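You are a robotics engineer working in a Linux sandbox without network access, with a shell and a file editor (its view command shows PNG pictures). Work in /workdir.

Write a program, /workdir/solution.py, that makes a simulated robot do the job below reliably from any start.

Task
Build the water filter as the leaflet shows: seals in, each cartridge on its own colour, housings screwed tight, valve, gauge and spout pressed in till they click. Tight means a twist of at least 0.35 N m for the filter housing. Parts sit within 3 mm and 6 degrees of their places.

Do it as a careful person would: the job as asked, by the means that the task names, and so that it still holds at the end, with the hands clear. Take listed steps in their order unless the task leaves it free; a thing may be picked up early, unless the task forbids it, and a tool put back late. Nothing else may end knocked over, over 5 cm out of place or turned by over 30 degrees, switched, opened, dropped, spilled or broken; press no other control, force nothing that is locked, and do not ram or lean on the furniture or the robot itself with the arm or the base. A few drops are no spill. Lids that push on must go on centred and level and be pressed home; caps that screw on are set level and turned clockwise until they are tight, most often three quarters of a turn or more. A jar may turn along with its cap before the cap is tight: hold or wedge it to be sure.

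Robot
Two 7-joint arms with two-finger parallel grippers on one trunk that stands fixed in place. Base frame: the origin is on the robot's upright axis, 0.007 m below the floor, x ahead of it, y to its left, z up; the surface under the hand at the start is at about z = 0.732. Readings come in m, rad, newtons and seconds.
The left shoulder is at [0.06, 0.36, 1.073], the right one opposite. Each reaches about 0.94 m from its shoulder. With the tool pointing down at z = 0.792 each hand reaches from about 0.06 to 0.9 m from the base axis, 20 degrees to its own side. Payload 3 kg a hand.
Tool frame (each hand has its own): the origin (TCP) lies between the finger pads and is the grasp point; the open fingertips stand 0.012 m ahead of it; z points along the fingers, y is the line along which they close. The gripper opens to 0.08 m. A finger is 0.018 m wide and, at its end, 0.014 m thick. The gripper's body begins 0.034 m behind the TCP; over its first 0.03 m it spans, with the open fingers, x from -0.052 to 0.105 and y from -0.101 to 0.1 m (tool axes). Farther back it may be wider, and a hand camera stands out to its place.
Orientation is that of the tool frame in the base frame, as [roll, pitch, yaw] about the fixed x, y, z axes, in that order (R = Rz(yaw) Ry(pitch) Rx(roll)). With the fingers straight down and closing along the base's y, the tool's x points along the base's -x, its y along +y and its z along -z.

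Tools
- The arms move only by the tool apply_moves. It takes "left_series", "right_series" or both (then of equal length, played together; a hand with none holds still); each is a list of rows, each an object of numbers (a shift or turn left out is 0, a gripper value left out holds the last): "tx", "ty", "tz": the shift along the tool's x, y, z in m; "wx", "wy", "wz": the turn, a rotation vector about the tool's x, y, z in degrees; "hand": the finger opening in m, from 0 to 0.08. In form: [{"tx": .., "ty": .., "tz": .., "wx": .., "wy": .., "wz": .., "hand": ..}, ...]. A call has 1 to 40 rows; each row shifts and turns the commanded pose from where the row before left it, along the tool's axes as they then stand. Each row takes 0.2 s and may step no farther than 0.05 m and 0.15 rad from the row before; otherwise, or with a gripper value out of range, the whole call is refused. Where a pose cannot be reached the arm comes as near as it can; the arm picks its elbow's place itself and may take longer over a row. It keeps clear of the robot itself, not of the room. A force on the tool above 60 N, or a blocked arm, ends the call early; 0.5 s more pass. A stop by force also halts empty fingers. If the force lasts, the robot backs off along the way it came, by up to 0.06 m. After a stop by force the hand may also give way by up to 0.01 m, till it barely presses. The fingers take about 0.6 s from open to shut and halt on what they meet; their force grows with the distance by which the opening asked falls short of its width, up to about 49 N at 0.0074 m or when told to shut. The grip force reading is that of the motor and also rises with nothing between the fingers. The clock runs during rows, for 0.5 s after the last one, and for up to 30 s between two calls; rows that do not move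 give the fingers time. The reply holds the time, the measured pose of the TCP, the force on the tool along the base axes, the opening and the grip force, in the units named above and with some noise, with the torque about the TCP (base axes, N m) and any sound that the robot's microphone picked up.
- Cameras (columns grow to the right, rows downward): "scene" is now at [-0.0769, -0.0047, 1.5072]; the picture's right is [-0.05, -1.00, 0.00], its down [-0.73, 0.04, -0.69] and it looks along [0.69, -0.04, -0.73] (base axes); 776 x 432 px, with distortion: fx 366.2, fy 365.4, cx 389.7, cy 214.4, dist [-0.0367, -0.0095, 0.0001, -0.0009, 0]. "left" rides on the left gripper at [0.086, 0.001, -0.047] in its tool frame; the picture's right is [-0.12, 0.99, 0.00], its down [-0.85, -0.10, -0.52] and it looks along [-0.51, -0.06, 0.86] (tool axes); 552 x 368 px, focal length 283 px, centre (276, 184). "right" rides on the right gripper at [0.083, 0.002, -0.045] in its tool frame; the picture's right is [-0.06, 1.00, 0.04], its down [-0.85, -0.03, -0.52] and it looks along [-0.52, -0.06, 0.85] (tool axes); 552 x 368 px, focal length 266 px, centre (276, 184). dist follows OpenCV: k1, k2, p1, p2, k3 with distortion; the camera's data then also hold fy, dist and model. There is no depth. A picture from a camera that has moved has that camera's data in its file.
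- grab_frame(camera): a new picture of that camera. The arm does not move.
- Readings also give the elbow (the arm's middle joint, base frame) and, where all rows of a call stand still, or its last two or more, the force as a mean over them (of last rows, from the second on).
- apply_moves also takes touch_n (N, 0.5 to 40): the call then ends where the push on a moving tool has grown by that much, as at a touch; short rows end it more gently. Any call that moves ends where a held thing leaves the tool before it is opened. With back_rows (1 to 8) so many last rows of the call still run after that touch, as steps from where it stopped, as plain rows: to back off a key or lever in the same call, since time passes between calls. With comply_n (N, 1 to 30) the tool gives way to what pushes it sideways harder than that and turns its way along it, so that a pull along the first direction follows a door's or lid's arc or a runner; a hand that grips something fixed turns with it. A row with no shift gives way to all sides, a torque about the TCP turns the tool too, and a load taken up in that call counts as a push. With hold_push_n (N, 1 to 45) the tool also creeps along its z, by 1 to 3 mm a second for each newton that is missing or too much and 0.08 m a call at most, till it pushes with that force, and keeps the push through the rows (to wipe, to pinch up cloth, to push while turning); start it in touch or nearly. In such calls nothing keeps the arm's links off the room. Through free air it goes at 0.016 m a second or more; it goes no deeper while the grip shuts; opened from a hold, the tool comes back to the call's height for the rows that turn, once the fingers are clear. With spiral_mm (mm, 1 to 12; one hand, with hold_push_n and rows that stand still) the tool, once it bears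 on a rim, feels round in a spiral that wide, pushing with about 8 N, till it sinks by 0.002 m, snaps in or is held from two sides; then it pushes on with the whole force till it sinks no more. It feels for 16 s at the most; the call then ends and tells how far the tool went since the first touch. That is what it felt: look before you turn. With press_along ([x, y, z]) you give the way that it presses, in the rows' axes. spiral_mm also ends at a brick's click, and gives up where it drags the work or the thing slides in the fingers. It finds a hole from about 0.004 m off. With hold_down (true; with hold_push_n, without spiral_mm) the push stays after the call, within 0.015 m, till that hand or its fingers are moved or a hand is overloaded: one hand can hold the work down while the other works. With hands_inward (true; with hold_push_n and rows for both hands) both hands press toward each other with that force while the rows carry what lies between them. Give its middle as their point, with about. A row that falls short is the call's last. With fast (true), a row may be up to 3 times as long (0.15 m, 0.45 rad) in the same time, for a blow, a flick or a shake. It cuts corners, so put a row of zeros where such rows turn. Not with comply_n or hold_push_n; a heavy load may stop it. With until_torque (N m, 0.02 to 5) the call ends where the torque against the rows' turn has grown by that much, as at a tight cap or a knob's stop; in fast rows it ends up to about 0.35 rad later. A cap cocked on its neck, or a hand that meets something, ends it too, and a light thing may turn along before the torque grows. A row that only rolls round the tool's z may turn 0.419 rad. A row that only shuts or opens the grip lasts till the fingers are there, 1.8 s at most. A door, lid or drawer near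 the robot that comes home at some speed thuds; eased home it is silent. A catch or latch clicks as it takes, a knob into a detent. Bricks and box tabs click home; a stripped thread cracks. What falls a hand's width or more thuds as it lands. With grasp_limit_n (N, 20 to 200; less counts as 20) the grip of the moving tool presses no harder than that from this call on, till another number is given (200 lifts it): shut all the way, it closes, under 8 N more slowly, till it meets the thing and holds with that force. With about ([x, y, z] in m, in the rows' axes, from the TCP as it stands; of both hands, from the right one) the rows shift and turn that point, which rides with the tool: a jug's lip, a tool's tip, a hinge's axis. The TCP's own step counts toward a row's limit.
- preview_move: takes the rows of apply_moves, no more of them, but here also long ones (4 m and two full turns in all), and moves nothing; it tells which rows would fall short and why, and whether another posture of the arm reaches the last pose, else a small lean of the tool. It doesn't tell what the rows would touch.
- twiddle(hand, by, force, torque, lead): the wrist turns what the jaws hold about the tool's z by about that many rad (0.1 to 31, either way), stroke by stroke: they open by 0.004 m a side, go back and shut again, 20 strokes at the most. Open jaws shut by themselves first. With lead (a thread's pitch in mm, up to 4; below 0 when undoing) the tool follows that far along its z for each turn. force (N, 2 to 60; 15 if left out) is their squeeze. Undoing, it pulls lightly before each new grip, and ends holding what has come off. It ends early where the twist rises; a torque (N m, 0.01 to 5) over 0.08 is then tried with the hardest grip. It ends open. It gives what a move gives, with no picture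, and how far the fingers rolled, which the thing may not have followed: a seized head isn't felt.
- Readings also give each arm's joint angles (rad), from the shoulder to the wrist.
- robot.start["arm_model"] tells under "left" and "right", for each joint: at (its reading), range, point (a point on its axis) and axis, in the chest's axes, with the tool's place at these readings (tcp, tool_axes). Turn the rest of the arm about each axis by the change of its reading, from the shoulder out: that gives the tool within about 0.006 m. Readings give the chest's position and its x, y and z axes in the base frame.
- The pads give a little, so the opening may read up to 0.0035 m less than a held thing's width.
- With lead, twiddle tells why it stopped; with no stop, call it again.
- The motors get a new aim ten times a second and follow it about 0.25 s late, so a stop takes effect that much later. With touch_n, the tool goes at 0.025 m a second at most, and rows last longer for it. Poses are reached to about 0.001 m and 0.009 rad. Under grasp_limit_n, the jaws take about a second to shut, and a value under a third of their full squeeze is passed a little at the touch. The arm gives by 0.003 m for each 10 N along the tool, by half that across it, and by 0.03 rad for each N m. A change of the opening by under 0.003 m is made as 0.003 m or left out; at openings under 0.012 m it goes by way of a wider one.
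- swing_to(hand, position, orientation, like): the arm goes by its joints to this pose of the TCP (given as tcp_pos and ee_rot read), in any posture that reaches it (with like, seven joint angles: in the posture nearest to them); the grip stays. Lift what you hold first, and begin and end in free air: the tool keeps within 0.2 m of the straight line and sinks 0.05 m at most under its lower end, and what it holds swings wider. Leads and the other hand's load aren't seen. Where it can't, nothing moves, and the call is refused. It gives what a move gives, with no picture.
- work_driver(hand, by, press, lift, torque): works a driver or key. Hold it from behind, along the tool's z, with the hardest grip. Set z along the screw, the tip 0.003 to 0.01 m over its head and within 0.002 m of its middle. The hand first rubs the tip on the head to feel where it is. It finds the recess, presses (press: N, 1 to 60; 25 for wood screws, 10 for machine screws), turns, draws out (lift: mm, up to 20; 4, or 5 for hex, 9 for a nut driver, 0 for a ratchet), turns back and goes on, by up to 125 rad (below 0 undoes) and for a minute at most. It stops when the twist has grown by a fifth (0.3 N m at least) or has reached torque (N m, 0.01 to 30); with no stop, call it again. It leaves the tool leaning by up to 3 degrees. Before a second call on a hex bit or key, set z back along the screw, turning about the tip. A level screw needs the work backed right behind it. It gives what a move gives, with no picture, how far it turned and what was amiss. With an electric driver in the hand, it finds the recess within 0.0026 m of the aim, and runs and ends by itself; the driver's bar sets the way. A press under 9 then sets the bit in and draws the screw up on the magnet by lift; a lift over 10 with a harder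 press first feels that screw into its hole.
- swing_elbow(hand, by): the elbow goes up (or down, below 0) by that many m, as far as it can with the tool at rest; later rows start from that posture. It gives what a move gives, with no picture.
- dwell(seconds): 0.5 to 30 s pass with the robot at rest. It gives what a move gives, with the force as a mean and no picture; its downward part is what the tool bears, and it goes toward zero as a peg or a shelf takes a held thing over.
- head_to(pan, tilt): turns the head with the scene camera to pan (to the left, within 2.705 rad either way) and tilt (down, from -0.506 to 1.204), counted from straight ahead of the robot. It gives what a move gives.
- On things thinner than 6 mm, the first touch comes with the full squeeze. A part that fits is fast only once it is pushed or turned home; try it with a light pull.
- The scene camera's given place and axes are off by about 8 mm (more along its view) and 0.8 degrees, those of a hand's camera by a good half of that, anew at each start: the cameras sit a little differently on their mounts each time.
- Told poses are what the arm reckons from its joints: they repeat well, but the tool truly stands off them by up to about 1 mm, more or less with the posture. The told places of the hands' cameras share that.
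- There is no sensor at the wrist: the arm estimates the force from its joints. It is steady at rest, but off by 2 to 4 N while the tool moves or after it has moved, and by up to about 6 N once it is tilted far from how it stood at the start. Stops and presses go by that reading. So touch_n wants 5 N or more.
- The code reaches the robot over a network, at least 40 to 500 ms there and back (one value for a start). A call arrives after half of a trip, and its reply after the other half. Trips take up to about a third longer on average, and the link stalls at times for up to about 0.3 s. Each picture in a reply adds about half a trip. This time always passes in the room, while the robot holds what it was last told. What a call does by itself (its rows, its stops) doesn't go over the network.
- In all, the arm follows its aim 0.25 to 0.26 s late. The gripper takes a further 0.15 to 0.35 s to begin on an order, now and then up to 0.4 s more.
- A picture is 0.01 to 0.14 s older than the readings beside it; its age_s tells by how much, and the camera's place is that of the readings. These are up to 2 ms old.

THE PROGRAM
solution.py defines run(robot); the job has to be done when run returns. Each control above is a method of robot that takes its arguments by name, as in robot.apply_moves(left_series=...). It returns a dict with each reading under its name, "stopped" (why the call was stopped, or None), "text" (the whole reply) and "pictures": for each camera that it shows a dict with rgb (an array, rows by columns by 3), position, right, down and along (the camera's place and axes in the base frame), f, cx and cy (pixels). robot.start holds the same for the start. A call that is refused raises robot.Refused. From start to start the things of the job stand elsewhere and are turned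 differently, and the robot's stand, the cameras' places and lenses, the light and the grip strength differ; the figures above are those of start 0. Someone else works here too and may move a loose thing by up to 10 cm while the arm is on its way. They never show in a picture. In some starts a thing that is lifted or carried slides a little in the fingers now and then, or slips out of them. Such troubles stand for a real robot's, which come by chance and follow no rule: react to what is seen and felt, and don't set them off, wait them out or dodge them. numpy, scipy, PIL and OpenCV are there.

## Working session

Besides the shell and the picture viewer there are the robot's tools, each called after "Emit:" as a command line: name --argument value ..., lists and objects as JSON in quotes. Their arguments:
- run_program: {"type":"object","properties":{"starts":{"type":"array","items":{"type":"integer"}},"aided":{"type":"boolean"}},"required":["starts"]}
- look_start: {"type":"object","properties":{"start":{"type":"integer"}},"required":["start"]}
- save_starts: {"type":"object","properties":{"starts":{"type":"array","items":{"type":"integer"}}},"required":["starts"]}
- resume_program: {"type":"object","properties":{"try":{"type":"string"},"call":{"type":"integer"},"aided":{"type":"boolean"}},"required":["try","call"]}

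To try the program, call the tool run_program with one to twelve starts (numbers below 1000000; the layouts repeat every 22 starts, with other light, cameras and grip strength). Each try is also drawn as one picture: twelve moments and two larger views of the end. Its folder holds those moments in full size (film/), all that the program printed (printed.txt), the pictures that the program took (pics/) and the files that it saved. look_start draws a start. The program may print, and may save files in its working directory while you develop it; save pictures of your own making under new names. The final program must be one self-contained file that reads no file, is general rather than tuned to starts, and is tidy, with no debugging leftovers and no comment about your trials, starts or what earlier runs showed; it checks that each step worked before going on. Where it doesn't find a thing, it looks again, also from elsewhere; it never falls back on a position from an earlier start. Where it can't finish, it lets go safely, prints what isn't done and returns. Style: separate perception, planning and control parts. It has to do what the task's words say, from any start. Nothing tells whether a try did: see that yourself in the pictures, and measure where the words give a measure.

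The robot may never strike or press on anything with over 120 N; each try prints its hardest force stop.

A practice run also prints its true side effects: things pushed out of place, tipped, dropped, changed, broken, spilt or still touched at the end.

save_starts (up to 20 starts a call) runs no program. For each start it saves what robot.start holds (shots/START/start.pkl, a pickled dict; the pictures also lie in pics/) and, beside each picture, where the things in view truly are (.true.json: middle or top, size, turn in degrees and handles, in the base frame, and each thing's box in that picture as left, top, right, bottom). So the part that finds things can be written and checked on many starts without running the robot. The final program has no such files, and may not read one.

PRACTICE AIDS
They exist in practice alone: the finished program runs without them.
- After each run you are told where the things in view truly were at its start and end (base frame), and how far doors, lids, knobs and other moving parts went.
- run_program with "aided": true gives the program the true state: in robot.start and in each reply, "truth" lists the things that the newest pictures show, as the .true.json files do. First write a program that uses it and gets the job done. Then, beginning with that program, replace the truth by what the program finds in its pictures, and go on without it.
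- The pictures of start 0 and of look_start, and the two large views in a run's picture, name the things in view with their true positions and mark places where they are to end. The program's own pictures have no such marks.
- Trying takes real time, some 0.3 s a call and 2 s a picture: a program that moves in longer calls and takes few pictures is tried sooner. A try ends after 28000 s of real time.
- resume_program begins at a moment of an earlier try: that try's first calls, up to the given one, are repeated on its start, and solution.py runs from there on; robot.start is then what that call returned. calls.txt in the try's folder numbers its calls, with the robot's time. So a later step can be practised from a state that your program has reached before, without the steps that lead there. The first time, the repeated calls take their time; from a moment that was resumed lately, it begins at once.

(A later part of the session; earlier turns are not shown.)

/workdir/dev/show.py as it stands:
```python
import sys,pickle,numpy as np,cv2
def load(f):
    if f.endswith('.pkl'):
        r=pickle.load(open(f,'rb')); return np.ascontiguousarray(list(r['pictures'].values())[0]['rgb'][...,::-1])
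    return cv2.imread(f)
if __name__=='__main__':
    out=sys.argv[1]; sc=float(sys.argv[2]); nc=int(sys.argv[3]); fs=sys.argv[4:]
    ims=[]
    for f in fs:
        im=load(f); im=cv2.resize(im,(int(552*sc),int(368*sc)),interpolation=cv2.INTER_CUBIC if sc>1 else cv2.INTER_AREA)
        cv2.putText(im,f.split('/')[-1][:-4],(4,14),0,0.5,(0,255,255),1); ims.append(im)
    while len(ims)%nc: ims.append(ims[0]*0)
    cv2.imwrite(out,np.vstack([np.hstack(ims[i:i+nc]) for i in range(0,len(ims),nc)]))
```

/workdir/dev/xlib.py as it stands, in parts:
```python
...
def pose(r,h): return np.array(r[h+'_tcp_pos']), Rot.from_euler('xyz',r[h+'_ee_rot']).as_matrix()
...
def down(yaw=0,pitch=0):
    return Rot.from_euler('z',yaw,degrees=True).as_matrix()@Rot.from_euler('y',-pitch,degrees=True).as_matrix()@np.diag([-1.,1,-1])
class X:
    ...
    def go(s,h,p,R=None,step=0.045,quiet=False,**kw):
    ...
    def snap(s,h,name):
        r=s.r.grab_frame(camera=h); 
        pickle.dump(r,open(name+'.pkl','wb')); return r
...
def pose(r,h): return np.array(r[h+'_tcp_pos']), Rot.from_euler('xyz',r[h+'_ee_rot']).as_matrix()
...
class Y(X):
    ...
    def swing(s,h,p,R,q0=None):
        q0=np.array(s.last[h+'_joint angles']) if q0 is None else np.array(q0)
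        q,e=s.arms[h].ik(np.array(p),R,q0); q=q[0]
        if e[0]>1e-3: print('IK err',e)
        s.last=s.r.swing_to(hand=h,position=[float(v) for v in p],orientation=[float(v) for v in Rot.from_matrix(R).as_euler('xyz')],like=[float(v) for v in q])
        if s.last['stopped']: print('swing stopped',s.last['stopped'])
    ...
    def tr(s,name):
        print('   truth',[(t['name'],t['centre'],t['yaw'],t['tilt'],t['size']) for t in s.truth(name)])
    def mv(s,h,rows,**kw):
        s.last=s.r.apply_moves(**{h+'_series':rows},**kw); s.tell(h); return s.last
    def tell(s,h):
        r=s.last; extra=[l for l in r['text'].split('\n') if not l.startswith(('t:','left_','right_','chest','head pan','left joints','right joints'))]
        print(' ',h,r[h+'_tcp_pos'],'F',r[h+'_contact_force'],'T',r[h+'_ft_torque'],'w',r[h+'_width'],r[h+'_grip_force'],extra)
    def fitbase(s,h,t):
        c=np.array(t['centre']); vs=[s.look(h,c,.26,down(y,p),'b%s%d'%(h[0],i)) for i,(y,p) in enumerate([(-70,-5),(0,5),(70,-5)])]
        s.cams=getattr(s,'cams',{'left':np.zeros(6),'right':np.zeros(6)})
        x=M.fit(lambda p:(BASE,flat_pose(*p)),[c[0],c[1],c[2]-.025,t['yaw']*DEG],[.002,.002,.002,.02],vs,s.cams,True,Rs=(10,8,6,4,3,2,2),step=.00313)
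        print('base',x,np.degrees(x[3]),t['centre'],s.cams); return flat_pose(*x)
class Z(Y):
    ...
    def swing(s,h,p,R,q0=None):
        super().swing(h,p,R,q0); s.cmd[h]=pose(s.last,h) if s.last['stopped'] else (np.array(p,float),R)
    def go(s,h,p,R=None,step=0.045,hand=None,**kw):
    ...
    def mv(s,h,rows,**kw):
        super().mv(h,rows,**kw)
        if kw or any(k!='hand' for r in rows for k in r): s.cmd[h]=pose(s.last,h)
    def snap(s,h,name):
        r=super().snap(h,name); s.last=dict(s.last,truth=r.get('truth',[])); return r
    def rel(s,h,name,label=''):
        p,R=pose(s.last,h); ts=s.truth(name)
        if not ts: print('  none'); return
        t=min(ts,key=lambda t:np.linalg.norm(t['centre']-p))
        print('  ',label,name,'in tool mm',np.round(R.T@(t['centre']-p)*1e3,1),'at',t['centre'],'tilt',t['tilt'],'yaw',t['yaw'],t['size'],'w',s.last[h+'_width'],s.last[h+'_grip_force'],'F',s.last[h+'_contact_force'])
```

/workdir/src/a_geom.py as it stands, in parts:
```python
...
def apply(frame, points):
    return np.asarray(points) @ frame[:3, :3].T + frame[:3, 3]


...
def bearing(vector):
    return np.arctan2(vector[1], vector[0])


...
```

Emit:
resume_program --try "runs/007_start18" --call 57 --aided true

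```text
start 18: the program ran to its end; ended at 97 s after 39 calls; force stops 0; side effects: none; picture: runs/008_start18/film.png
truly, at the start (base frame, m): filter base middle [0.484, 0.163, 0.741], turned -17.0 degrees; red seal middle [0.716, 0.19, 0.732], turned -15.0 degrees; white sediment cartridge middle [0.594, 0.327, 0.766], turned 53.0 degrees; red seal middle [0.714, 0.105, 0.732], turned -22.0 degrees; black carbon cartridge middle [0.751, 0.28, 0.766], turned 26.0 degrees; red seal middle [0.708, 0.013, 0.732], turned -166.0 degrees; orange mineral cartridge middle [0.666, 0.326, 0.766], turned 112.0 degrees; filter housing middle [0.632, -0.047, 0.744], turned 70.0 degrees; filter housing middle [0.439, -0.257, 0.744], turned -77.0 degrees; filter housing middle [0.819, -0.105, 0.78], turned 152.0 degrees; inlet valve middle [0.425, -0.031, 0.724], turned -168.0 degrees; pressure gauge middle [0.741, -0.086, 0.729], turned -68.0 degrees; swan neck spout middle [0.746, -0.222, 0.799], turned -90.0 degrees; fittings block middle [0.676, -0.191, 0.727], turned -90.0 degrees; cardamom cup middle [0.592, 0.399, 0.733], turned 51.0 degrees; chilli cup middle [0.68, 0.455, 0.733], turned -53.0 degrees
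truly, at the end (base frame, m): filter base middle [0.484, 0.163, 0.741], turned -17.0 degrees; red seal middle [0.573, 0.158, 0.746], turned -13.0 degrees; white sediment cartridge middle [0.594, 0.327, 0.766], turned 53.0 degrees; red seal middle [0.713, 0.106, 0.732], turned -16.0 degrees; black carbon cartridge middle [0.751, 0.28, 0.766], turned 26.0 degrees; red seal middle [0.71, 0.013, 0.732], turned -163.0 degrees; orange mineral cartridge middle [0.574, 0.158, 0.794], turned 111.0 degrees; filter housing middle [0.632, -0.047, 0.744], turned 70.0 degrees; filter housing middle [0.439, -0.257, 0.744], turned -77.0 degrees; filter housing middle [0.819, -0.105, 0.78], turned 152.0 degrees; inlet valve middle [0.425, -0.031, 0.724], turned -168.0 degrees; pressure gauge middle [0.741, -0.086, 0.729], turned -68.0 degrees; swan neck spout middle [0.746, -0.222, 0.799], turned -90.0 degrees; seal rest middle [0.715, 0.101, 0.723], turned -93.0 degrees; cardamom cup middle [0.592, 0.399, 0.733], turned 51.0 degrees; leaflet middle [0.91, 0.165, 0.849], turned -90.0 degrees
at [0.573, 0.158, 0.746] tilt 0 yaw -13.0 [0.057, 0.057, 0.004] w 0.0232 0.1 F [1.4, 1.6, 1.4]
  left [0.6651, 0.3261, 0.8007] F [2.5, 1.8, 0.6] T [-0.26, 0.19, 0.01] w 0.0386 67.3 []
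    orange in tool mm [-0.9 -0.2 34.7] at [0.666, 0.326, 0.766] tilt 0 yaw 112.0 [0.04, 0.038, 0.1] w 0.0386 67.3 F [2.5, 1.8, 0.6]
  go err [-1.1 -0.3 -0.4]  left [0.6649, 0.3257, 0.9356] F [0.2, 2.2, -1.2] T [-0.23, 0.08, 0.01] w 0.0386 66.7 []
    orange in tool mm [-1.2  0.2 33.6] at [0.666, 0.326, 0.902] tilt 0 yaw 112.0 [0.04, 0.038, 0.1] w 0.0386 66.7 F [0.2, 2.2, -1.2]
0.048    orange in tool mm [-1.   0.8 34.7] at [0.573, 0.159, 0.815] tilt 0 yaw 112.0 [0.04, 0.038, 0.1] w 0.0386 66.6 F [2.1, 1.5, 0.2]
0.045    orange in tool mm [-1.1  0.4 35. ] at [0.573, 0.159, 0.811] tilt 0 yaw 112.0 [0.04, 0.038, 0.1] w 0.0386 66.6 F [2.1, 1.9, 0.7]
0.042    orange in tool mm [-1.2  0.4 35.2] at [0.573, 0.159, 0.808] tilt 0 yaw 112.0 [0.04, 0.038, 0.1] w 0.0386 66.4 F [2.3, 1.9, 0.4]
0.039    orange in tool mm [-1.   0.4 34.3] at [0.573, 0.159, 0.806] tilt 0 yaw 112.0 [0.04, 0.038, 0.1] w 0.0386 66.6 F [2.0, 2.3, 0.2]
0.036    orange in tool mm [-0.9  0.6 34.5] at [0.573, 0.159, 0.803] tilt 0 yaw 112.0 [0.04, 0.038, 0.1] w 0.0386 66.2 F [2.5, 3.1, 0.5]
0.033    orange in tool mm [-0.9  0.3 35.2] at [0.573, 0.159, 0.799] tilt 0 yaw 112.0 [0.04, 0.038, 0.1] w 0.0386 67.2 F [2.9, 2.3, 0.3]
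0.03    orange in tool mm [-1.2  0.6 34.4] at [0.573, 0.159, 0.797] tilt 0 yaw 111.0 [0.04, 0.038, 0.1] w 0.0386 66.6 F [1.4, 3.3, 1.4]
0.027    orange in tool mm [-1.1  0.8 34.9] at [0.573, 0.159, 0.794] tilt 0 yaw 111.0 [0.04, 0.038, 0.1] w 0.0386 66.9 F [1.8, 2.6, 2.9]
  go err [ 0.1 -0.7  3.5]  left [0.5723, 0.1578, 0.8289] F [0.6, 3.0, 8.6] T [-0.13, 0.29, 0.1] w 0.0386 66.8 []
0.024    orange in tool mm [-0.7  0.1 34.9] at [0.573, 0.158, 0.794] tilt 0 yaw 111.0 [0.04, 0.038, 0.1] w 0.0386 66.8 F [0.6, 3.0, 8.6]
  go err [ 0.3 -0.8  6.4]  left [0.5725, 0.1577, 0.8288] F [-2.9, 4.5, 18.3] T [-0.25, 0.29, 0.14] w 0.0386 66.7 []
0.021    orange in tool mm [-1.5  0.2 34.8] at [0.574, 0.158, 0.794] tilt 0 yaw 111.0 [0.04, 0.038, 0.1] w 0.0386 66.7 F [-2.9, 4.5, 18.3]
  left [0.5723, 0.1577, 0.8288] F [2.6, 1.3, 2.5] T [-0.08, 0.14, 0.22] w 0.0596 0.1 []
  go err [-1.1  0.4 -0.3]  left [0.5711, 0.1589, 0.9661] F [0.6, 2.8, -0.3] T [-0.29, 0.0, 0.02] w 0.0596 0.1 []
    orange in tool mm [ -2.9  -1.2 172.1] at [0.574, 0.158, 0.794] tilt 0 yaw 111.0 [0.04, 0.038, 0.1] w 0.0596 0.1 F [0.6, 2.8, -0.3]
```

```bash
cd /workdir; head -22 runs/008_start18/printed.txt | cut -c1-190;  python3 dev/show.py dev/b.png 0.9 3 runs/008_start18/{b,d,f}.pkl
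```

```text
  go err [ 0.5 -0.6  1. ]  left [0.5727, 0.1579, 0.7774] F [0.1, 1.2, 1.4] T [-0.01, -0.14, 0.15] w 0.0232 0.0 []
    red seal in tool mm [-1.1  0.7 19.4] at [0.572, 0.159, 0.758] tilt 0 yaw -14.0 [0.057, 0.057, 0.004] w 0.0232 0.0 F [0.1, 1.2, 1.4]
0.056    red seal in tool mm [-1.1  0.3 14.6] at [0.572, 0.159, 0.758] tilt 0 yaw -14.0 [0.057, 0.057, 0.004] w 0.0232 0.1 F [-0.1, 1.6, 2.4]
  go err [ 0.2 -0.8  1.3]  left [0.5724, 0.1577, 0.7717] F [-0.3, 1.1, 4.5] T [-0.01, -0.03, 0.17] w 0.0232 0.1 []
0.054    red seal in tool mm [-1.3 -0.6 13.7] at [0.573, 0.159, 0.758] tilt 0 yaw -14.0 [0.057, 0.057, 0.004] w 0.0232 0.1 F [-0.3, 1.1, 4.5]
  go err [ 0.7 -0.8  2.5]  left [0.5729, 0.1577, 0.7709] F [0.7, 2.2, 7.5] T [-0.17, 0.0, 0.15] w 0.0232 0.1 []
0.052    red seal in tool mm [-0.3 -0.1 13.9] at [0.573, 0.158, 0.757] tilt 0 yaw -14.0 [0.057, 0.057, 0.004] w 0.0232 0.1 F [0.7, 2.2, 7.5]
  go err [ 0.7 -1.   2.8]  left [0.5729, 0.1575, 0.7692] F [2.1, 1.2, 6.9] T [-0.07, 0.06, 0.11] w 0.0232 0.1 []
0.05    red seal in tool mm [-0.5 -0.1 14.2] at [0.573, 0.158, 0.755] tilt 2 yaw -14.0 [0.057, 0.057, 0.004] w 0.0232 0.1 F [2.1, 1.2, 6.9]
  go err [ 0.6 -1.1  2.2]  left [0.5728, 0.1574, 0.7666] F [0.7, 0.1, 6.1] T [-0.16, 0.02, 0.01] w 0.0232 0.0 []
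0.048    red seal in tool mm [-1.6 -0.2 14.6] at [0.573, 0.159, 0.752] tilt 8 yaw -13.0 [0.057, 0.057, 0.004] w 0.0232 0.0 F [0.7, 0.1, 6.1]
  go err [ 0.8 -1.   3.7]  left [0.573, 0.1575, 0.7661] F [0.7, 0.8, 9.0] T [-0.2, -0.01, 0.0] w 0.0232 0.1 []
0.046    red seal in tool mm [-1.5  0.1 15.1] at [0.573, 0.159, 0.751] tilt 10 yaw -13.0 [0.057, 0.057, 0.004] w 0.0232 0.1 F [0.7, 0.8, 9.0]
  go err [ 0.7 -1.   3.6]  left [0.5729, 0.1575, 0.764] F [1.7, 1.3, 10.4] T [-0.07, 0.13, 0.04] w 0.0232 0.2 []
0.044    red seal in tool mm [-1.5 -0.1 15. ] at [0.573, 0.159, 0.749] tilt 7 yaw -13.0 [0.057, 0.057, 0.004] w 0.0232 0.2 F [1.7, 1.3, 10.4]
  go err [ 0.5 -0.8  3.6]  left [0.5727, 0.1577, 0.762] F [2.0, 1.7, 10.1] T [-0.18, 0.14, 0.04] w 0.0232 0.0 []
0.042    red seal in tool mm [-1.3 -0.3 14. ] at [0.573, 0.159, 0.748] tilt 3 yaw -13.0 [0.057, 0.057, 0.004] w 0.0232 0.0 F [2.0, 1.7, 10.1]
  go err [ 0.8 -1.   3.6]  left [0.573, 0.1575, 0.76] F [2.2, 2.2, 10.0] T [-0.14, 0.13, 0.21] w 0.0232 0.2 []
0.04    red seal in tool mm [-0.5  0.  14. ] at [0.573, 0.158, 0.746] tilt 0 yaw -13.0 [0.057, 0.057, 0.004] w 0.0232 0.2 F [2.2, 2.2, 10.0]
  go err [ 0.1 -0.7  1. ]  left [0.5723, 0.1578, 0.8174] F [1.4, 1.6, 1.4] T [-0.16, 0.07, 0.09] w 0.0232 0.1 []
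    red seal in tool mm [-0.2 -0.7 71.4] at [0.573, 0.158, 0.746] tilt 0 yaw -13.0 [0.057, 0.057, 0.004] w 0.0232 0.1 F [1.4, 1.6, 1.4]
  left [0.6651, 0.3261, 0.8007] F [2.5, 1.8, 0.6] T [-0.26, 0.19, 0.01] w 0.0386 67.3 []
```

View /workdir/dev/b.png

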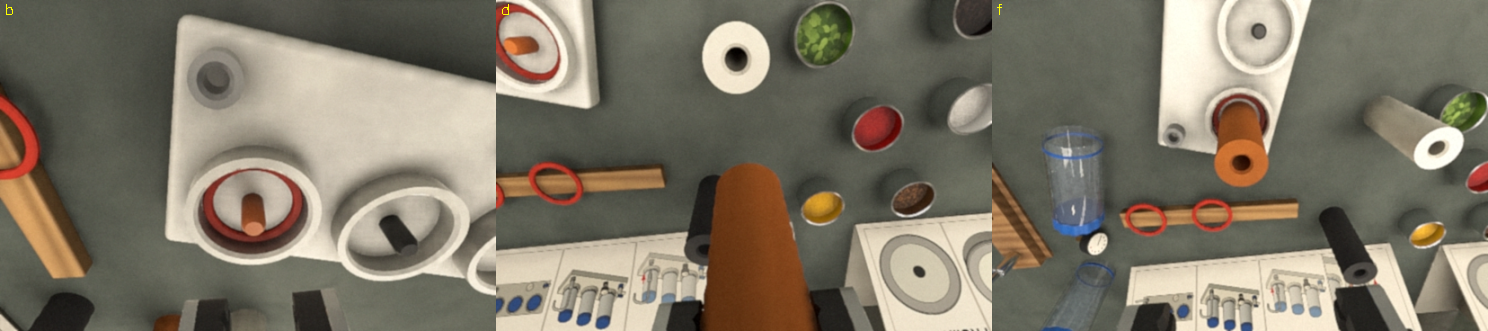

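```bash
cd /workdir
cat > solution.py <<'E'
import sys; sys.path.insert(0,'/workdir/dev')
from xlib import *
def run(robot):
    B,cams,cam,tr0=pickle.load(open('/workdir/dev/st18.pkl','rb'))
    robot.start=robot.dwell(seconds=0.5); x=Z(robot); x.cam=cam; h='right'
    x.swing('left',[0.35,0.5,1.1],down())
    S=apply(B,[.086,.022,0]); R=down(0,0); c=np.array([0.819,-0.105,0.716])
    x.swing(h,[0.7,-0.1,1.0],R); x.snap(h,'a'); x.go(h,c+[0,0,.17]); x.go(h,c+[0,0,.119]); x.mv(h,[{'hand':0.0}]); x.rel(h,'housing')
    x.go(h,c+[0,0,.17]); x.go(h,c+[-0.05,0.05,.29]); x.go(h,S+[0,0,.29]); x.snap(h,'b'); x.rel(h,'housing')
    x.go(h,S+[0,0,.119+.06]); x.snap(h,'c');
    for z in np.arange(.048,.028,-.002):
        x.go(h,S+[0,0,z+.119]); print(round(z,3),end=''); x.rel(h,'housing'); 
        if x.last[h+'_contact_force'][2]>8: break
    for i in range(8):
        x.mv(h,[{'wz':15.0}]*2,hold_push_n=6.0); x.rel(h,'housing'); x.tr('base')
    x.snap(h,'d')
E
```

```text
(no output)
```

Emit:
resume_program --try "runs/008_start18" --call 96 --aided true

```text
start 18: the program ran to its end; ended at 130 s after 31 calls; force stops 2, the hardest at 75 N; side effects: filter bowl2 is still touched; picture: runs/009_start18/film.png
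truly, at the start (base frame, m): filter base middle [0.484, 0.163, 0.741], turned -17.0 degrees; red seal middle [0.716, 0.19, 0.732], turned -15.0 degrees; white sediment cartridge middle [0.594, 0.327, 0.766], turned 53.0 degrees; red seal middle [0.714, 0.105, 0.732], turned -22.0 degrees; black carbon cartridge middle [0.751, 0.28, 0.766], turned 26.0 degrees; red seal middle [0.708, 0.013, 0.732], turned -166.0 degrees; orange mineral cartridge middle [0.666, 0.326, 0.766], turned 112.0 degrees; filter housing middle [0.632, -0.047, 0.744], turned 70.0 degrees; filter housing middle [0.439, -0.257, 0.744], turned -77.0 degrees; filter housing middle [0.819, -0.105, 0.78], turned 152.0 degrees; inlet valve middle [0.425, -0.031, 0.724], turned -168.0 degrees; pressure gauge middle [0.741, -0.086, 0.729], turned -68.0 degrees; swan neck spout middle [0.746, -0.222, 0.799], turned -90.0 degrees; fittings block middle [0.676, -0.191, 0.727], turned -90.0 degrees; cardamom cup middle [0.592, 0.399, 0.733], turned 51.0 degrees; chilli cup middle [0.68, 0.455, 0.733], turned -53.0 degrees
truly, at the end (base frame, m): filter base middle [0.479, 0.167, 0.741], turned -19.0 degrees; red seal middle [0.567, 0.159, 0.746], turned -16.0 degrees; white sediment cartridge middle [0.594, 0.327, 0.766], turned 53.0 degrees; red seal middle [0.713, 0.106, 0.732], turned -16.0 degrees; black carbon cartridge middle [0.751, 0.28, 0.766], turned 26.0 degrees; red seal middle [0.71, 0.013, 0.732], turned -163.0 degrees; orange mineral cartridge middle [0.567, 0.159, 0.794], turned 109.0 degrees; filter housing middle [0.632, -0.047, 0.744], turned 70.0 degrees; filter housing middle [0.567, 0.159, 0.817], turned 55.0 degrees; pressure gauge middle [0.741, -0.086, 0.729], turned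 -68.0 degrees; swan neck spout middle [0.746, -0.222, 0.799], turned -90.0 degrees; seal rest middle [0.715, 0.101, 0.723], turned -93.0 degrees; cardamom cup middle [0.592, 0.399, 0.733], turned 51.0 degrees; leaflet middle [0.91, 0.165, 0.849], turned -90.0 degrees; chilli cup middle [0.68, 0.455, 0.733], turned -53.0 degrees; turmeric cup middle [0.773, 0.406, 0.733], turned -166.0 degrees
and): the force on the tool passed its limit at 68 N (the readings are from after the stop); the commanded pose is now the measured one']
    housing in tool mm [-1.2  0.3 55. ] at [0.569, 0.159, 0.817] tilt 0 yaw 57.0 [0.058, 0.057, 0.128] w 0.0559 66.3 F [-3.6, -1.6, 5.5]
   truth [('filter base', [0.48, 0.166, 0.741], -19.0, 0, [0.27, 0.128, 0.05])]
  right [0.5676, 0.1598, 0.8714] F [-3.3, -0.6, 3.0] T [-0.1, 0.32, -0.05] w 0.0559 65.7 ['right hand out of reach, approached as far as the arm can: row 1 (row 1: joint 7 at its end (1 is at the shoulder); short by 0.0 m and 0.14 rad)', 'stops so far: 2, the hardest at 75 N', 'stopped in row 2 (right hand): the force on the tool passed its limit at 75 N (the readings are from after the stop); the commanded pose is now the measured one']
    housing in tool mm [-0.7 -0.  54.4] at [0.567, 0.159, 0.817] tilt 0 yaw 55.0 [0.058, 0.057, 0.128] w 0.0559 65.7 F [-3.3, -0.6, 3.0]
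   truth [('filter base', [0.479, 0.167, 0.741], -19.0, 0, [0.27, 0.128, 0.05])]
  right [0.5677, 0.1598, 0.8714] F [-6.0, 1.4, 2.4] T [-0.33, -0.2, 0.07] w 0.0559 65.8 ['right hand out of reach, approached as far as the arm can: row 1 (row 1: joint 7 at its end (1 is at the shoulder); short by 0.0 m and 0.262 rad)', 'stops so far: 2, the hardest at 75 N']
    housing in tool mm [-0.8 -0.1 54.4] at [0.567, 0.159, 0.817] tilt 0 yaw 55.0 [0.058, 0.057, 0.128] w 0.0559 65.8 F [-6.0, 1.4, 2.4]
   truth [('filter base', [0.479, 0.167, 0.741], -19.0, 0, [0.27, 0.128, 0.05])]
  right [0.5677, 0.1598, 0.8714] F [-3.4, 1.0, 1.9] T [-0.21, 0.25, -0.02] w 0.0559 65.6 ['right hand out of reach, approached as far as the arm can: row 1 (row 1: joint 7 at its end (1 is at the shoulder); short by 0.0 m and 0.262 rad)', 'stops so far: 2, the hardest at 75 N']
    housing in tool mm [-0.8 -0.1 54.4] at [0.567, 0.159, 0.817] tilt 0 yaw 55.0 [0.058, 0.057, 0.128] w 0.0559 65.6 F [-3.4, 1.0, 1.9]
   truth [('filter base', [0.479, 0.167, 0.741], -19.0, 0, [0.27, 0.128, 0.05])]
  right [0.5678, 0.1598, 0.8714] F [-5.9, 1.8, 2.7] T [-0.31, 0.25, 0.1] w 0.0559 65.8 ['right hand out of reach, approached as far as the arm can: row 1 (row 1: joint 7 at its end (1 is at the shoulder); short by 0.0 m and 0.262 rad)', 'stops so far: 2, the hardest at 75 N']
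    housing in tool mm [-0.8 -0.2 54.4] at [0.567, 0.159, 0.817] tilt 0 yaw 55.0 [0.058, 0.057, 0.128] w 0.0559 65.8 F [-5.9, 1.8, 2.7]
   truth [('filter base', [0.479, 0.167, 0.741], -19.0, 0, [0.27, 0.128, 0.05])]
```

```bash
cd /workdir; head -30 runs/009_start18/printed.txt | cut -c1-330;  python3 dev/show.py dev/b.png 0.9 3 runs/009_start18/{b,c,d}.pkl
```

```text
  go err [ 0.1 -0.6  2.3]  right [0.8191, -0.1056, 0.8883] F [0.3, -1.3, 2.2] T [0.14, 0.09, 0.03] w 0.08 0.1 []
  right [0.8187, -0.1058, 0.8353] F [1.2, 1.4, 0.3] T [0.01, 0.08, 0.06] w 0.0559 67.3 []
    housing in tool mm [-0.4 -0.2 55.3] at [0.819, -0.106, 0.78] tilt 0 yaw 152.0 [0.058, 0.057, 0.128] w 0.0559 67.3 F [1.2, 1.4, 0.3]
    housing in tool mm [-0.5  0.3 55.7] at [0.573, 0.159, 0.951] tilt 0 yaw 152.0 [0.058, 0.057, 0.128] w 0.0559 67.0 F [1.4, 0.0, -0.3]
0.048    housing in tool mm [-0.3  0.3 54.8] at [0.573, 0.159, 0.829] tilt 0 yaw 152.0 [0.058, 0.057, 0.128] w 0.0559 67.2 F [0.1, 0.0, 1.9]
0.046    housing in tool mm [-0.4  0.  55.2] at [0.573, 0.159, 0.826] tilt 0 yaw 152.0 [0.058, 0.057, 0.128] w 0.0559 67.0 F [0.9, -0.7, -0.1]
0.044    housing in tool mm [-0.6  0.  54.9] at [0.573, 0.159, 0.824] tilt 0 yaw 152.0 [0.058, 0.057, 0.128] w 0.0559 67.1 F [1.3, -0.1, 0.1]
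0.042    housing in tool mm [-0.4  0.2 55. ] at [0.573, 0.159, 0.823] tilt 0 yaw 152.0 [0.058, 0.057, 0.128] w 0.0559 67.5 F [1.4, 0.2, 0.2]
0.04    housing in tool mm [-0.6  0.2 55.1] at [0.573, 0.159, 0.821] tilt 0 yaw 152.0 [0.058, 0.057, 0.128] w 0.0559 66.7 F [1.4, -0.5, -0.2]
0.038    housing in tool mm [-0.5 -0.3 55.3] at [0.573, 0.158, 0.818] tilt 0 yaw 152.0 [0.058, 0.057, 0.128] w 0.0559 67.0 F [0.8, 0.7, -0.5]
  go err [0.6 0.  1.9]  right [0.5728, 0.1585, 0.8733] F [0.5, 0.8, 2.6] T [-0.11, 0.04, 0.01] w 0.0559 66.5 []
0.036    housing in tool mm [-0.4 -0.3 55.3] at [0.573, 0.158, 0.818] tilt 0 yaw 152.0 [0.058, 0.057, 0.128] w 0.0559 66.5 F [0.5, 0.8, 2.6]
  go err [0.6 0.  3.9]  right [0.5728, 0.1585, 0.8733] F [-0.6, -0.2, 6.3] T [-0.14, 0.07, 0.02] w 0.0559 66.9 []
0.034    housing in tool mm [-0.4 -0.3 55.3] at [0.573, 0.158, 0.818] tilt 0 yaw 152.0 [0.058, 0.057, 0.128] w 0.0559 66.9 F [-0.6, -0.2, 6.3]
  go err [0.6 0.  5.9]  right [0.5728, 0.1585, 0.8733] F [-1.5, -1.5, 9.6] T [-0.18, 0.11, -0.01] w 0.0559 66.5 []
0.032    housing in tool mm [-0.4 -0.3 55.3] at [0.573, 0.158, 0.818] tilt 0 yaw 152.0 [0.058, 0.057, 0.128] w 0.0559 66.5 F [-1.5, -1.5, 9.6]
  right [0.5729, 0.1588, 0.873] F [-1.1, -2.2, 4.8] T [0.24, -0.11, 0.25] w 0.0559 67.1 []
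    housing in tool mm [-0.7 -0.4 55. ] at [0.573, 0.158, 0.818] tilt 0 yaw 122.0 [0.058, 0.057, 0.128] w 0.0559 67.1 F [-1.1, -2.2, 4.8]
   truth [('filter base', [0.484, 0.163, 0.741], -17.0, 0, [0.27, 0.128, 0.05])]
  right [0.5729, 0.159, 0.8727] F [2.2, 1.8, 4.4] T [0.19, 0.05, 0.17] w 0.0559 66.7 []
    housing in tool mm [-1.1 -0.3 55.7] at [0.573, 0.158, 0.817] tilt 0 yaw 92.0 [0.058, 0.057, 0.128] w 0.0559 66.7 F [2.2, 1.8, 4.4]
   truth [('filter base', [0.484, 0.163, 0.741], -17.0, 0, [0.27, 0.128, 0.05])]
  right [0.5716, 0.1596, 0.8724] F [-1.8, 2.7, 3.1] T [0.49, 0.54, 0.07] w 0.0559 67.0 []
    housing in tool mm [-1.7  0.8 55.4] at [0.572, 0.159, 0.817] tilt 0 yaw 62.0 [0.058, 0.057, 0.128] w 0.0559 67.0 F [-1.8, 2.7, 3.1]
   truth [('filter base', [0.483, 0.165, 0.741], -19.0, 0, [0.27, 0.128, 0.05])]
  right [0.569, 0.16, 0.872] F [-3.6, -1.6, 5.5] T [-0.5, 0.05, 0.01] w 0.0559 66.3 ['right hand out of reach, approached as far as the arm can: row 1 (row 1: joint 7 at its end (1 is at the shoulder); short by 0.0 m and 0.052 rad)', 'stops so far: 1, the hardest at 68 N', 'stopped in row 2 (right hand): the force on the tool pa
    housing in tool mm [-1.2  0.3 55. ] at [0.569, 0.159, 0.817] tilt 0 yaw 57.0 [0.058, 0.057, 0.128] w 0.0559 66.3 F [-3.6, -1.6, 5.5]
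   truth [('filter base', [0.48, 0.166, 0.741], -19.0, 0, [0.27, 0.128, 0.05])]
  right [0.5676, 0.1598, 0.8714] F [-3.3, -0.6, 3.0] T [-0.1, 0.32, -0.05] w 0.0559 65.7 ['right hand out of reach, approached as far as the arm can: row 1 (row 1: joint 7 at its end (1 is at the shoulder); short by 0.0 m and 0.14 rad)', 'stops so far: 2, the hardest at 75 N', 'stopped in row 2 (right hand): the force on the too
    housing in tool mm [-0.7 -0.  54.4] at [0.567, 0.159, 0.817] tilt 0 yaw 55.0 [0.058, 0.057, 0.128] w 0.0559 65.7 F [-3.3, -0.6, 3.0]
```

View /workdir/dev/b.png

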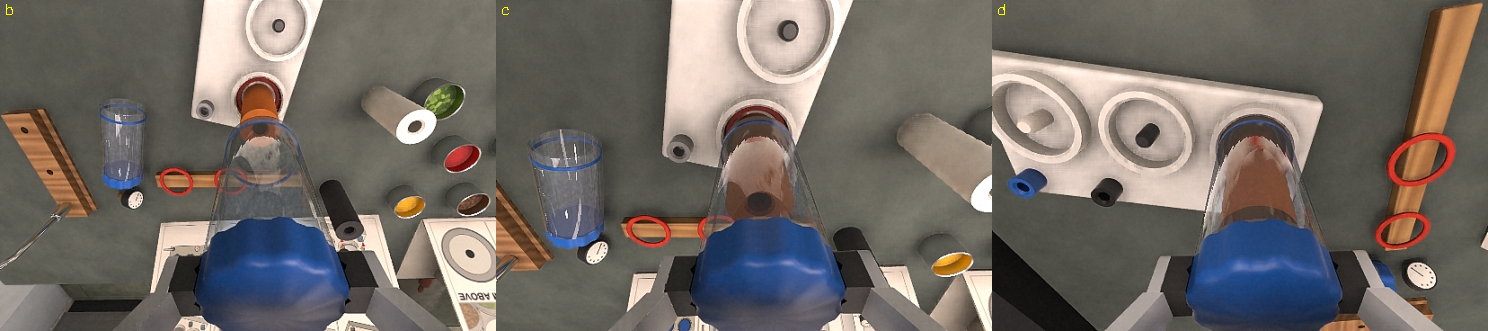

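```bash
cd /workdir; sed -n '96,122p' runs/009_start18/calls.txt | tr '\n' ';'; cat > solution.py <<'E'
import sys; sys.path.insert(0,'/workdir/dev')
from xlib import *
def run(robot):
    B,cams,cam,tr0=pickle.load(open('/workdir/dev/st18.pkl','rb'))
    robot.start=robot.dwell(seconds=0.5); x=Z(robot); x.cam=cam; h='right'; x.tell(h); print(x.last['right_joint angles'])
    for i in range(5):
        t=time.time(); x.last=robot.twiddle(hand=h,by=3.2,force=30,torque=0.55,lead=3.0); x.tell(h); x.rel(h,'housing'); x.tr('base'); print(x.last['t'],time.time()-t,x.last['right_joint angles'])
    x.snap(h,'d')
E
```

```text
96 96.8 s grab_frame;97 98.0 s dwell;98 100.5 s swing_to;99 104.0 s swing_to;100 104.1 s grab_frame;101 105.6 s apply_moves;102 106.6 s apply_moves;103 108.3 s apply_moves;104 109.4 s apply_moves;105 111.5 s apply_moves;106 113.5 s apply_moves;107 113.7 s grab_frame;108 114.9 s apply_moves;109 115.0 s grab_frame;110 115.9 s apply_moves;111 116.7 s apply_moves;112 117.5 s apply_moves;113 118.3 s apply_moves;114 119.1 s apply_moves;115 119.9 s apply_moves;116 120.7 s apply_moves;117 121.5 s apply_moves;118 122.4 s apply_moves;119 123.4 s apply_moves;120 124.4 s apply_moves;121 125.4 s apply_moves;122 126.3 s apply_moves;
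```

Emit:
resume_program --try "runs/009_start18" --call 117 --aided true

```text
start 18: the program ran to its end; ended at 218 s after 7 calls; force stops 0; side effects: none; picture: runs/010_start18/film.png
truly, at the start (base frame, m): filter base middle [0.484, 0.163, 0.741], turned -17.0 degrees; red seal middle [0.716, 0.19, 0.732], turned -15.0 degrees; white sediment cartridge middle [0.594, 0.327, 0.766], turned 53.0 degrees; red seal middle [0.714, 0.105, 0.732], turned -22.0 degrees; black carbon cartridge middle [0.751, 0.28, 0.766], turned 26.0 degrees; red seal middle [0.708, 0.013, 0.732], turned -166.0 degrees; orange mineral cartridge middle [0.666, 0.326, 0.766], turned 112.0 degrees; filter housing middle [0.632, -0.047, 0.744], turned 70.0 degrees; filter housing middle [0.439, -0.257, 0.744], turned -77.0 degrees; filter housing middle [0.819, -0.105, 0.78], turned 152.0 degrees; inlet valve middle [0.425, -0.031, 0.724], turned -168.0 degrees; pressure gauge middle [0.741, -0.086, 0.729], turned -68.0 degrees; swan neck spout middle [0.746, -0.222, 0.799], turned -90.0 degrees; fittings block middle [0.676, -0.191, 0.727], turned -90.0 degrees; cardamom cup middle [0.592, 0.399, 0.733], turned 51.0 degrees; chilli cup middle [0.68, 0.455, 0.733], turned -53.0 degrees
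truly, at the end (base frame, m): filter base middle [0.484, 0.165, 0.741], turned -19.0 degrees; red seal middle [0.572, 0.157, 0.746], turned -15.0 degrees; white sediment cartridge middle [0.594, 0.327, 0.766], turned 53.0 degrees; red seal middle [0.713, 0.106, 0.732], turned -16.0 degrees; black carbon cartridge middle [0.751, 0.28, 0.766], turned 26.0 degrees; red seal middle [0.71, 0.013, 0.732], turned -163.0 degrees; orange mineral cartridge middle [0.573, 0.157, 0.794], turned 109.0 degrees; filter housing middle [0.632, -0.047, 0.744], turned 70.0 degrees; filter housing middle [0.439, -0.257, 0.744], turned -77.0 degrees; filter housing middle [0.573, 0.157, 0.812], turned 142.0 degrees; inlet valve middle [0.425, -0.031, 0.724], turned -168.0 degrees; pressure gauge middle [0.741, -0.086, 0.729], turned -68.0 degrees; swan neck spout middle [0.746, -0.222, 0.799], turned -90.0 degrees; seal rest middle [0.715, 0.101, 0.723], turned -93.0 degrees; cardamom cup middle [0.592, 0.399, 0.733], turned 51.0 degrees; leaflet middle [0.91, 0.165, 0.849], turned -90.0 degrees
  right [0.5727, 0.1585, 0.8733] F [-0.5, -0.2, 6.3] T [-0.14, 0.07, 0.0] w 0.0559 66.7 []
[0.702, 0.792, 0.117, 1.405, -0.101, 0.955, 0.845]
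  right [0.5731, 0.1584, 0.8722] F [-0.8, 0.1, -0.7] T [0.03, 0.01, 0.06] w 0.0706 0.2 ['fingers rolled: 3.194', 'strokes: 2']
    housing in tool mm [-0.5  0.  56.2] at [0.573, 0.158, 0.816] tilt 0 yaw -32.0 [0.058, 0.057, 0.128] w 0.0706 0.2 F [-0.8, 0.1, -0.7]
   truth [('filter base', [0.484, 0.163, 0.741], -17.0, 0, [0.27, 0.128, 0.05])]
139.2 20.81191921234131 [0.852, 0.791, -0.082, 1.405, 0.077, 0.953, 1.831]
  right [0.5727, 0.1585, 0.8707] F [1.0, 1.1, 0.8] T [-0.12, 0.22, 0.17] w 0.0713 0.1 ['fingers rolled: 3.194', 'strokes: 3']
    housing in tool mm [ 0.4 -0.3 55.7] at [0.573, 0.158, 0.815] tilt 0 yaw 145.0 [0.058, 0.057, 0.128] w 0.0713 0.1 F [1.0, 1.1, 0.8]
   truth [('filter base', [0.484, 0.163, 0.741], -17.0, 0, [0.27, 0.128, 0.05])]
167.9 30.76914691925049 [0.461, 0.848, 0.445, 1.395, -0.398, 0.991, -1.021]
  right [0.5732, 0.1581, 0.8689] F [1.2, -1.3, 0.0] T [-0.06, 0.15, -0.03] w 0.0713 0.0 ['fingers rolled: 3.194', 'strokes: 3']
    housing in tool mm [-0.1 -0.3 55.9] at [0.573, 0.158, 0.813] tilt 0 yaw -39.0 [0.058, 0.057, 0.128] w 0.0713 0.0 F [1.2, -1.3, 0.0]
   truth [('filter base', [0.484, 0.163, 0.741], -17.0, 0, [0.27, 0.128, 0.05])]
187.1 23.728227138519287 [0.469, 0.852, 0.433, 1.389, -0.384, 0.995, -0.988]
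  right [0.5735, 0.1577, 0.8677] F [0.5, -0.5, -0.2] T [0.11, 0.0, 0.21] w 0.0713 0.1 ['fingers rolled: 2.356', 'strokes: 3', 'stopped: the twist at the wrist rose to the torque asked for']
    housing in tool mm [ 0.   0.  55.7] at [0.573, 0.158, 0.812] tilt 0 yaw 144.0 [0.058, 0.057, 0.128] w 0.0713 0.1 F [0.5, -0.5, -0.2]
   truth [('filter base', [0.484, 0.164, 0.741], -18.0, 0, [0.27, 0.128, 0.05])]
204.7 25.493245124816895 [0.733, 0.798, 0.072, 1.407, -0.054, 0.942, 0.922]
  right [0.5742, 0.1569, 0.8678] F [1.8, -0.3, 0.9] T [0.13, 0.11, 0.09] w 0.0708 0.1 ['fingers rolled: 0.017', 'strokes: 2', 'stopped: the twist at the wrist rose to the torque asked for']
    housing in tool mm [ 0.8 -0.2 55.8] at [0.573, 0.157, 0.812] tilt 0 yaw 142.0 [0.058, 0.057, 0.128] w 0.0708 0.1 F [1.8, -0.3, 0.9]
   truth [('filter base', [0.484, 0.165, 0.741], -19.0, 0, [0.27, 0.128, 0.05])]
218.1 17.868890047073364 [0.747, 0.796, 0.052, 1.408, -0.038, 0.941, 1.018]
```

```bash
cd /workdir
cat > solution.py <<'E'
import sys; sys.path.insert(0,'/workdir/dev')
from xlib import *
def run(robot):
    B,cams,cam,tr0=pickle.load(open('/workdir/dev/st18.pkl','rb'))
    robot.start=robot.dwell(seconds=0.5); x=Z(robot); x.cam=cam; h='right'
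    p,R=pose(x.last,h); x.go(h,p+[0,0,.12]); x.swing(h,[.55,.1,1.0],down(0))
    x.cams=cams; B=x.fitbase(h,dict(centre=[.484,.165,.741],yaw=-19)); pickle.dump((B,x.cams,x.cam,tr0),open('/workdir/dev/st18b.pkl','wb'))
    o=np.array([.676+.075,-.191,.716+.004]); R=down(-90)      # neck along -y = tool -x
    x.swing(h,[.72,-.19,1.0],down(-45)); x.swing(h,o+[0,-.007,.26],R); x.snap(h,'a'); x.go(h,o+[0,-.007,.2],hand=0.03); x.go(h,o+[0,-.007,.127]); x.snap(h,'b'); x.rel(h,'spout')
    x.mv(h,[{'hand':0.0}]); x.rel(h,'spout'); x.go(h,o+[0,-.007,.16],step=.01); x.rel(h,'spout'); x.go(h,o+[0,-.007,.30]); x.snap(h,'c'); x.rel(h,'spout'); x.tr('block')
    P=apply(B,[.115,-.044,0]); R=down(np.degrees(bearing(B[:3,0])))
    x.swing(h,P+[0,0,.31],R); x.go(h,P+[0,0,.127+.055]); x.snap(h,'d'); x.rel(h,'spout')
    x.mv(h,[{}]*3,hold_push_n=8.0,spiral_mm=5.0); x.rel(h,'spout'); x.snap(h,'e')
    for i in range(12):
        x.go(h,x.cmd[h][0]-[0,0,.002]); x.rel(h,'spout')
        if x.last[h+'_contact_force'][2]>45: break
E
```

```text
(no output)
```

Emit:
resume_program --try "runs/010_start18" --call 124 --aided true

```text
start 18: the program ran to its end; ended at 273 s after 36 calls; force stops 0; side effects: filter spout is still touched; picture: runs/011_start18/film.png
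truly, at the start (base frame, m): filter base middle [0.484, 0.163, 0.741], turned -17.0 degrees; red seal middle [0.716, 0.19, 0.732], turned -15.0 degrees; white sediment cartridge middle [0.594, 0.327, 0.766], turned 53.0 degrees; red seal middle [0.714, 0.105, 0.732], turned -22.0 degrees; black carbon cartridge middle [0.751, 0.28, 0.766], turned 26.0 degrees; red seal middle [0.708, 0.013, 0.732], turned -166.0 degrees; orange mineral cartridge middle [0.666, 0.326, 0.766], turned 112.0 degrees; filter housing middle [0.632, -0.047, 0.744], turned 70.0 degrees; filter housing middle [0.439, -0.257, 0.744], turned -77.0 degrees; filter housing middle [0.819, -0.105, 0.78], turned 152.0 degrees; inlet valve middle [0.425, -0.031, 0.724], turned -168.0 degrees; pressure gauge middle [0.741, -0.086, 0.729], turned -68.0 degrees; swan neck spout middle [0.746, -0.222, 0.799], turned -90.0 degrees; fittings block middle [0.676, -0.191, 0.727], turned -90.0 degrees; cardamom cup middle [0.592, 0.399, 0.733], turned 51.0 degrees; chilli cup middle [0.68, 0.455, 0.733], turned -53.0 degrees
truly, at the end (base frame, m): filter base middle [0.484, 0.164, 0.741], turned -19.0 degrees; red seal middle [0.573, 0.157, 0.746], turned -15.0 degrees; white sediment cartridge middle [0.594, 0.327, 0.766], turned 53.0 degrees; red seal middle [0.713, 0.106, 0.732], turned -16.0 degrees; black carbon cartridge middle [0.751, 0.28, 0.766], turned 26.0 degrees; red seal middle [0.71, 0.013, 0.732], turned -163.0 degrees; orange mineral cartridge middle [0.573, 0.157, 0.794], turned 109.0 degrees; filter housing middle [0.632, -0.047, 0.744], turned 70.0 degrees; filter housing middle [0.439, -0.257, 0.744], turned -77.0 degrees; filter housing middle [0.573, 0.157, 0.812], turned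 142.0 degrees; inlet valve middle [0.425, -0.031, 0.724], turned -168.0 degrees; pressure gauge middle [0.741, -0.086, 0.729], turned -68.0 degrees; swan neck spout middle [0.606, 0.076, 0.821], turned -20.0 degrees; seal rest middle [0.715, 0.101, 0.723], turned -93.0 degrees; fittings block middle [0.68, -0.191, 0.727], turned -90.0 degrees; leaflet middle [0.91, 0.165, 0.849], turned -90.0 degrees
0, -0.3, 11.9] T [-0.12, 0.22, 0.24] w 0.009 66.9 []
    spout in tool mm [-23.5  -1.4  47.1] at [0.606, 0.075, 0.823] tilt 1 yaw -20.0 [0.073, 0.018, 0.156] w 0.009 66.9 F [-2.0, -0.3, 11.9]
  go err [0.2 1.  7. ]  right [0.5837, 0.0843, 0.8695] F [-2.3, 0.4, 14.8] T [-0.12, 0.31, 0.24] w 0.009 66.8 []
    spout in tool mm [-23.   -0.7  47.9] at [0.606, 0.076, 0.822] tilt 1 yaw -20.0 [0.073, 0.018, 0.156] w 0.009 66.8 F [-2.3, 0.4, 14.8]
  go err [0.6 1.4 8.8]  right [0.5841, 0.0847, 0.8693] F [-2.3, 0.5, 16.7] T [-0.18, 0.35, 0.25] w 0.009 66.8 []
    spout in tool mm [-22.8  -1.2  47.7] at [0.606, 0.076, 0.822] tilt 1 yaw -20.0 [0.073, 0.018, 0.156] w 0.009 66.8 F [-2.3, 0.5, 16.7]
  go err [ 0.4  1.3 10.1]  right [0.5839, 0.0846, 0.8686] F [-5.5, -2.3, 19.8] T [-0.15, 0.29, 0.28] w 0.009 66.6 ['heard: snap']
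    spout in tool mm [-22.9  -1.1  48. ] at [0.606, 0.076, 0.821] tilt 1 yaw -20.0 [0.073, 0.018, 0.156] w 0.009 66.6 F [-5.5, -2.3, 19.8]
  go err [ 0.5  1.3 12.1]  right [0.584, 0.0846, 0.8686] F [-6.7, -3.5, 23.9] T [-0.12, 0.29, 0.27] w 0.009 66.9 []
    spout in tool mm [-22.8  -1.2  48. ] at [0.606, 0.076, 0.821] tilt 1 yaw -20.0 [0.073, 0.018, 0.156] w 0.009 66.9 F [-6.7, -3.5, 23.9]
  go err [ 0.5  1.3 14.1]  right [0.584, 0.0846, 0.8686] F [-7.2, -2.6, 27.0] T [-0.14, 0.3, 0.27] w 0.009 66.5 []
    spout in tool mm [-22.8  -1.3  48. ] at [0.606, 0.076, 0.821] tilt 1 yaw -20.0 [0.073, 0.018, 0.156] w 0.009 66.5 F [-7.2, -2.6, 27.0]
  go err [ 0.5  1.3 16.1]  right [0.584, 0.0846, 0.8686] F [-8.7, -4.0, 30.6] T [-0.12, 0.29, 0.26] w 0.009 67.5 []
    spout in tool mm [-22.7  -1.4  48. ] at [0.606, 0.076, 0.821] tilt 1 yaw -20.0 [0.073, 0.018, 0.156] w 0.009 67.5 F [-8.7, -4.0, 30.6]
  go err [ 0.5  1.3 18.1]  right [0.584, 0.0846, 0.8686] F [-10.3, -5.5, 34.4] T [-0.12, 0.29, 0.29] w 0.009 67.2 []
    spout in tool mm [-22.7  -1.5  48. ] at [0.606, 0.076, 0.821] tilt 1 yaw -20.0 [0.073, 0.018, 0.156] w 0.009 67.2 F [-10.3, -5.5, 34.4]
  go err [ 0.6  1.3 20.1]  right [0.5841, 0.0846, 0.8686] F [-11.3, -6.4, 37.3] T [-0.12, 0.29, 0.26] w 0.009 67.2 []
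    spout in tool mm [-22.6  -1.6  48. ] at [0.606, 0.076, 0.821] tilt 1 yaw -20.0 [0.073, 0.018, 0.156] w 0.009 67.2 F [-11.3, -6.4, 37.3]
  go err [ 0.6  1.4 22.1]  right [0.5841, 0.0847, 0.8686] F [-12.9, -7.9, 41.4] T [-0.12, 0.28, 0.27] w 0.009 67.1 []
    spout in tool mm [-22.5  -1.7  48.1] at [0.606, 0.076, 0.821] tilt 1 yaw -20.0 [0.073, 0.018, 0.156] w 0.009 67.1 F [-12.9, -7.9, 41.4]
```

```bash
cd /workdir; head -20 runs/011_start18/printed.txt | cut -c1-330;  python3 dev/show.py dev/b.png 0.9 3 runs/011_start18/{a,b,c,d,e}.pkl
```

```text
rms 0.412 n 1584.0 of 2928
base [ 0.4844  0.1652  0.7137 -0.3266] -18.711756704938438 [0.484, 0.165, 0.741] {'left': array([0., 0., 0., 0., 0., 0.]), 'right': array([ 0.0012,  0.0027, -0.0052,  0.001 , -0.0029,  0.0011])}
    spout in tool mm [-23.6  -5.   48.3] at [0.746, -0.222, 0.799] tilt 3 yaw -90.0 [0.073, 0.018, 0.156] w 0.0299 0.0 F [0.3, 0.5, 0.1]
  right [0.7507, -0.1984, 0.847] F [0.9, -0.6, 0.2] T [0.08, 0.01, 0.07] w 0.009 67.2 []
    spout in tool mm [-22.5  -1.8  48. ] at [0.749, -0.221, 0.799] tilt 3 yaw -92.0 [0.073, 0.018, 0.156] w 0.009 67.2 F [0.9, -0.6, 0.2]
    spout in tool mm [-23.   -2.   48.6] at [0.749, -0.221, 0.831] tilt 2 yaw -92.0 [0.073, 0.018, 0.156] w 0.009 66.7 F [0.4, -0.2, -1.5]
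    spout in tool mm [-22.5  -2.   48.5] at [0.749, -0.221, 0.971] tilt 2 yaw -92.0 [0.073, 0.018, 0.156] w 0.009 66.9 F [1.8, -0.6, -1.2]
   truth [('fittings block', [0.68, -0.191, 0.727], -90.0, 0, [0.06, 0.2, 0.022])]
    spout in tool mm [-22.4  -1.9  48.8] at [0.6, 0.078, 0.848] tilt 3 yaw -21.0 [0.073, 0.018, 0.156] w 0.009 67.8 F [0.2, 0.4, 1.0]
  right [0.5835, 0.0833, 0.8705] F [-1.3, 0.7, 3.3] T [-0.05, 0.04, 0.25] w 0.009 66.8 ['the right tool went since the first touch: [0.004, -0.0029, -0.0142]', 'stopped in row 3 (right hand): it sank and bears again, or is held from two sides; the commanded pose is now the measured one']
    spout in tool mm [-23.2  -0.6  47.9] at [0.606, 0.075, 0.823] tilt 1 yaw -20.0 [0.073, 0.018, 0.156] w 0.009 66.8 F [-1.3, 0.7, 3.3]
  go err [-0.1  0.3  1.8]  right [0.5834, 0.0836, 0.8703] F [-1.2, 0.8, 4.5] T [-0.1, 0.07, 0.25] w 0.009 66.8 []
    spout in tool mm [-23.2  -0.8  47.8] at [0.606, 0.075, 0.823] tilt 1 yaw -20.0 [0.073, 0.018, 0.156] w 0.009 66.8 F [-1.2, 0.8, 4.5]
  go err [-0.2  0.7  3.3]  right [0.5833, 0.084, 0.8698] F [-2.0, 0.1, 7.5] T [-0.08, 0.06, 0.24] w 0.009 67.5 []
    spout in tool mm [-23.6  -1.2  47.2] at [0.606, 0.075, 0.823] tilt 1 yaw -20.0 [0.073, 0.018, 0.156] w 0.009 67.5 F [-2.0, 0.1, 7.5]
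  go err [0.  0.9 5.2]  right [0.5835, 0.0842, 0.8697] F [-2.0, -0.3, 11.9] T [-0.12, 0.22, 0.24] w 0.009 66.9 []
    spout in tool mm [-23.5  -1.4  47.1] at [0.606, 0.075, 0.823] tilt 1 yaw -20.0 [0.073, 0.018, 0.156] w 0.009 66.9 F [-2.0, -0.3, 11.9]
  go err [0.2 1.  7. ]  right [0.5837, 0.0843, 0.8695] F [-2.3, 0.4, 14.8] T [-0.12, 0.31, 0.24] w 0.009 66.8 []
    spout in tool mm [-23.   -0.7  47.9] at [0.606, 0.076, 0.822] tilt 1 yaw -20.0 [0.073, 0.018, 0.156] w 0.009 66.8 F [-2.3, 0.4, 14.8]
  go err [0.6 1.4 8.8]  right [0.5841, 0.0847, 0.8693] F [-2.3, 0.5, 16.7] T [-0.18, 0.35, 0.25] w 0.009 66.8 []
```

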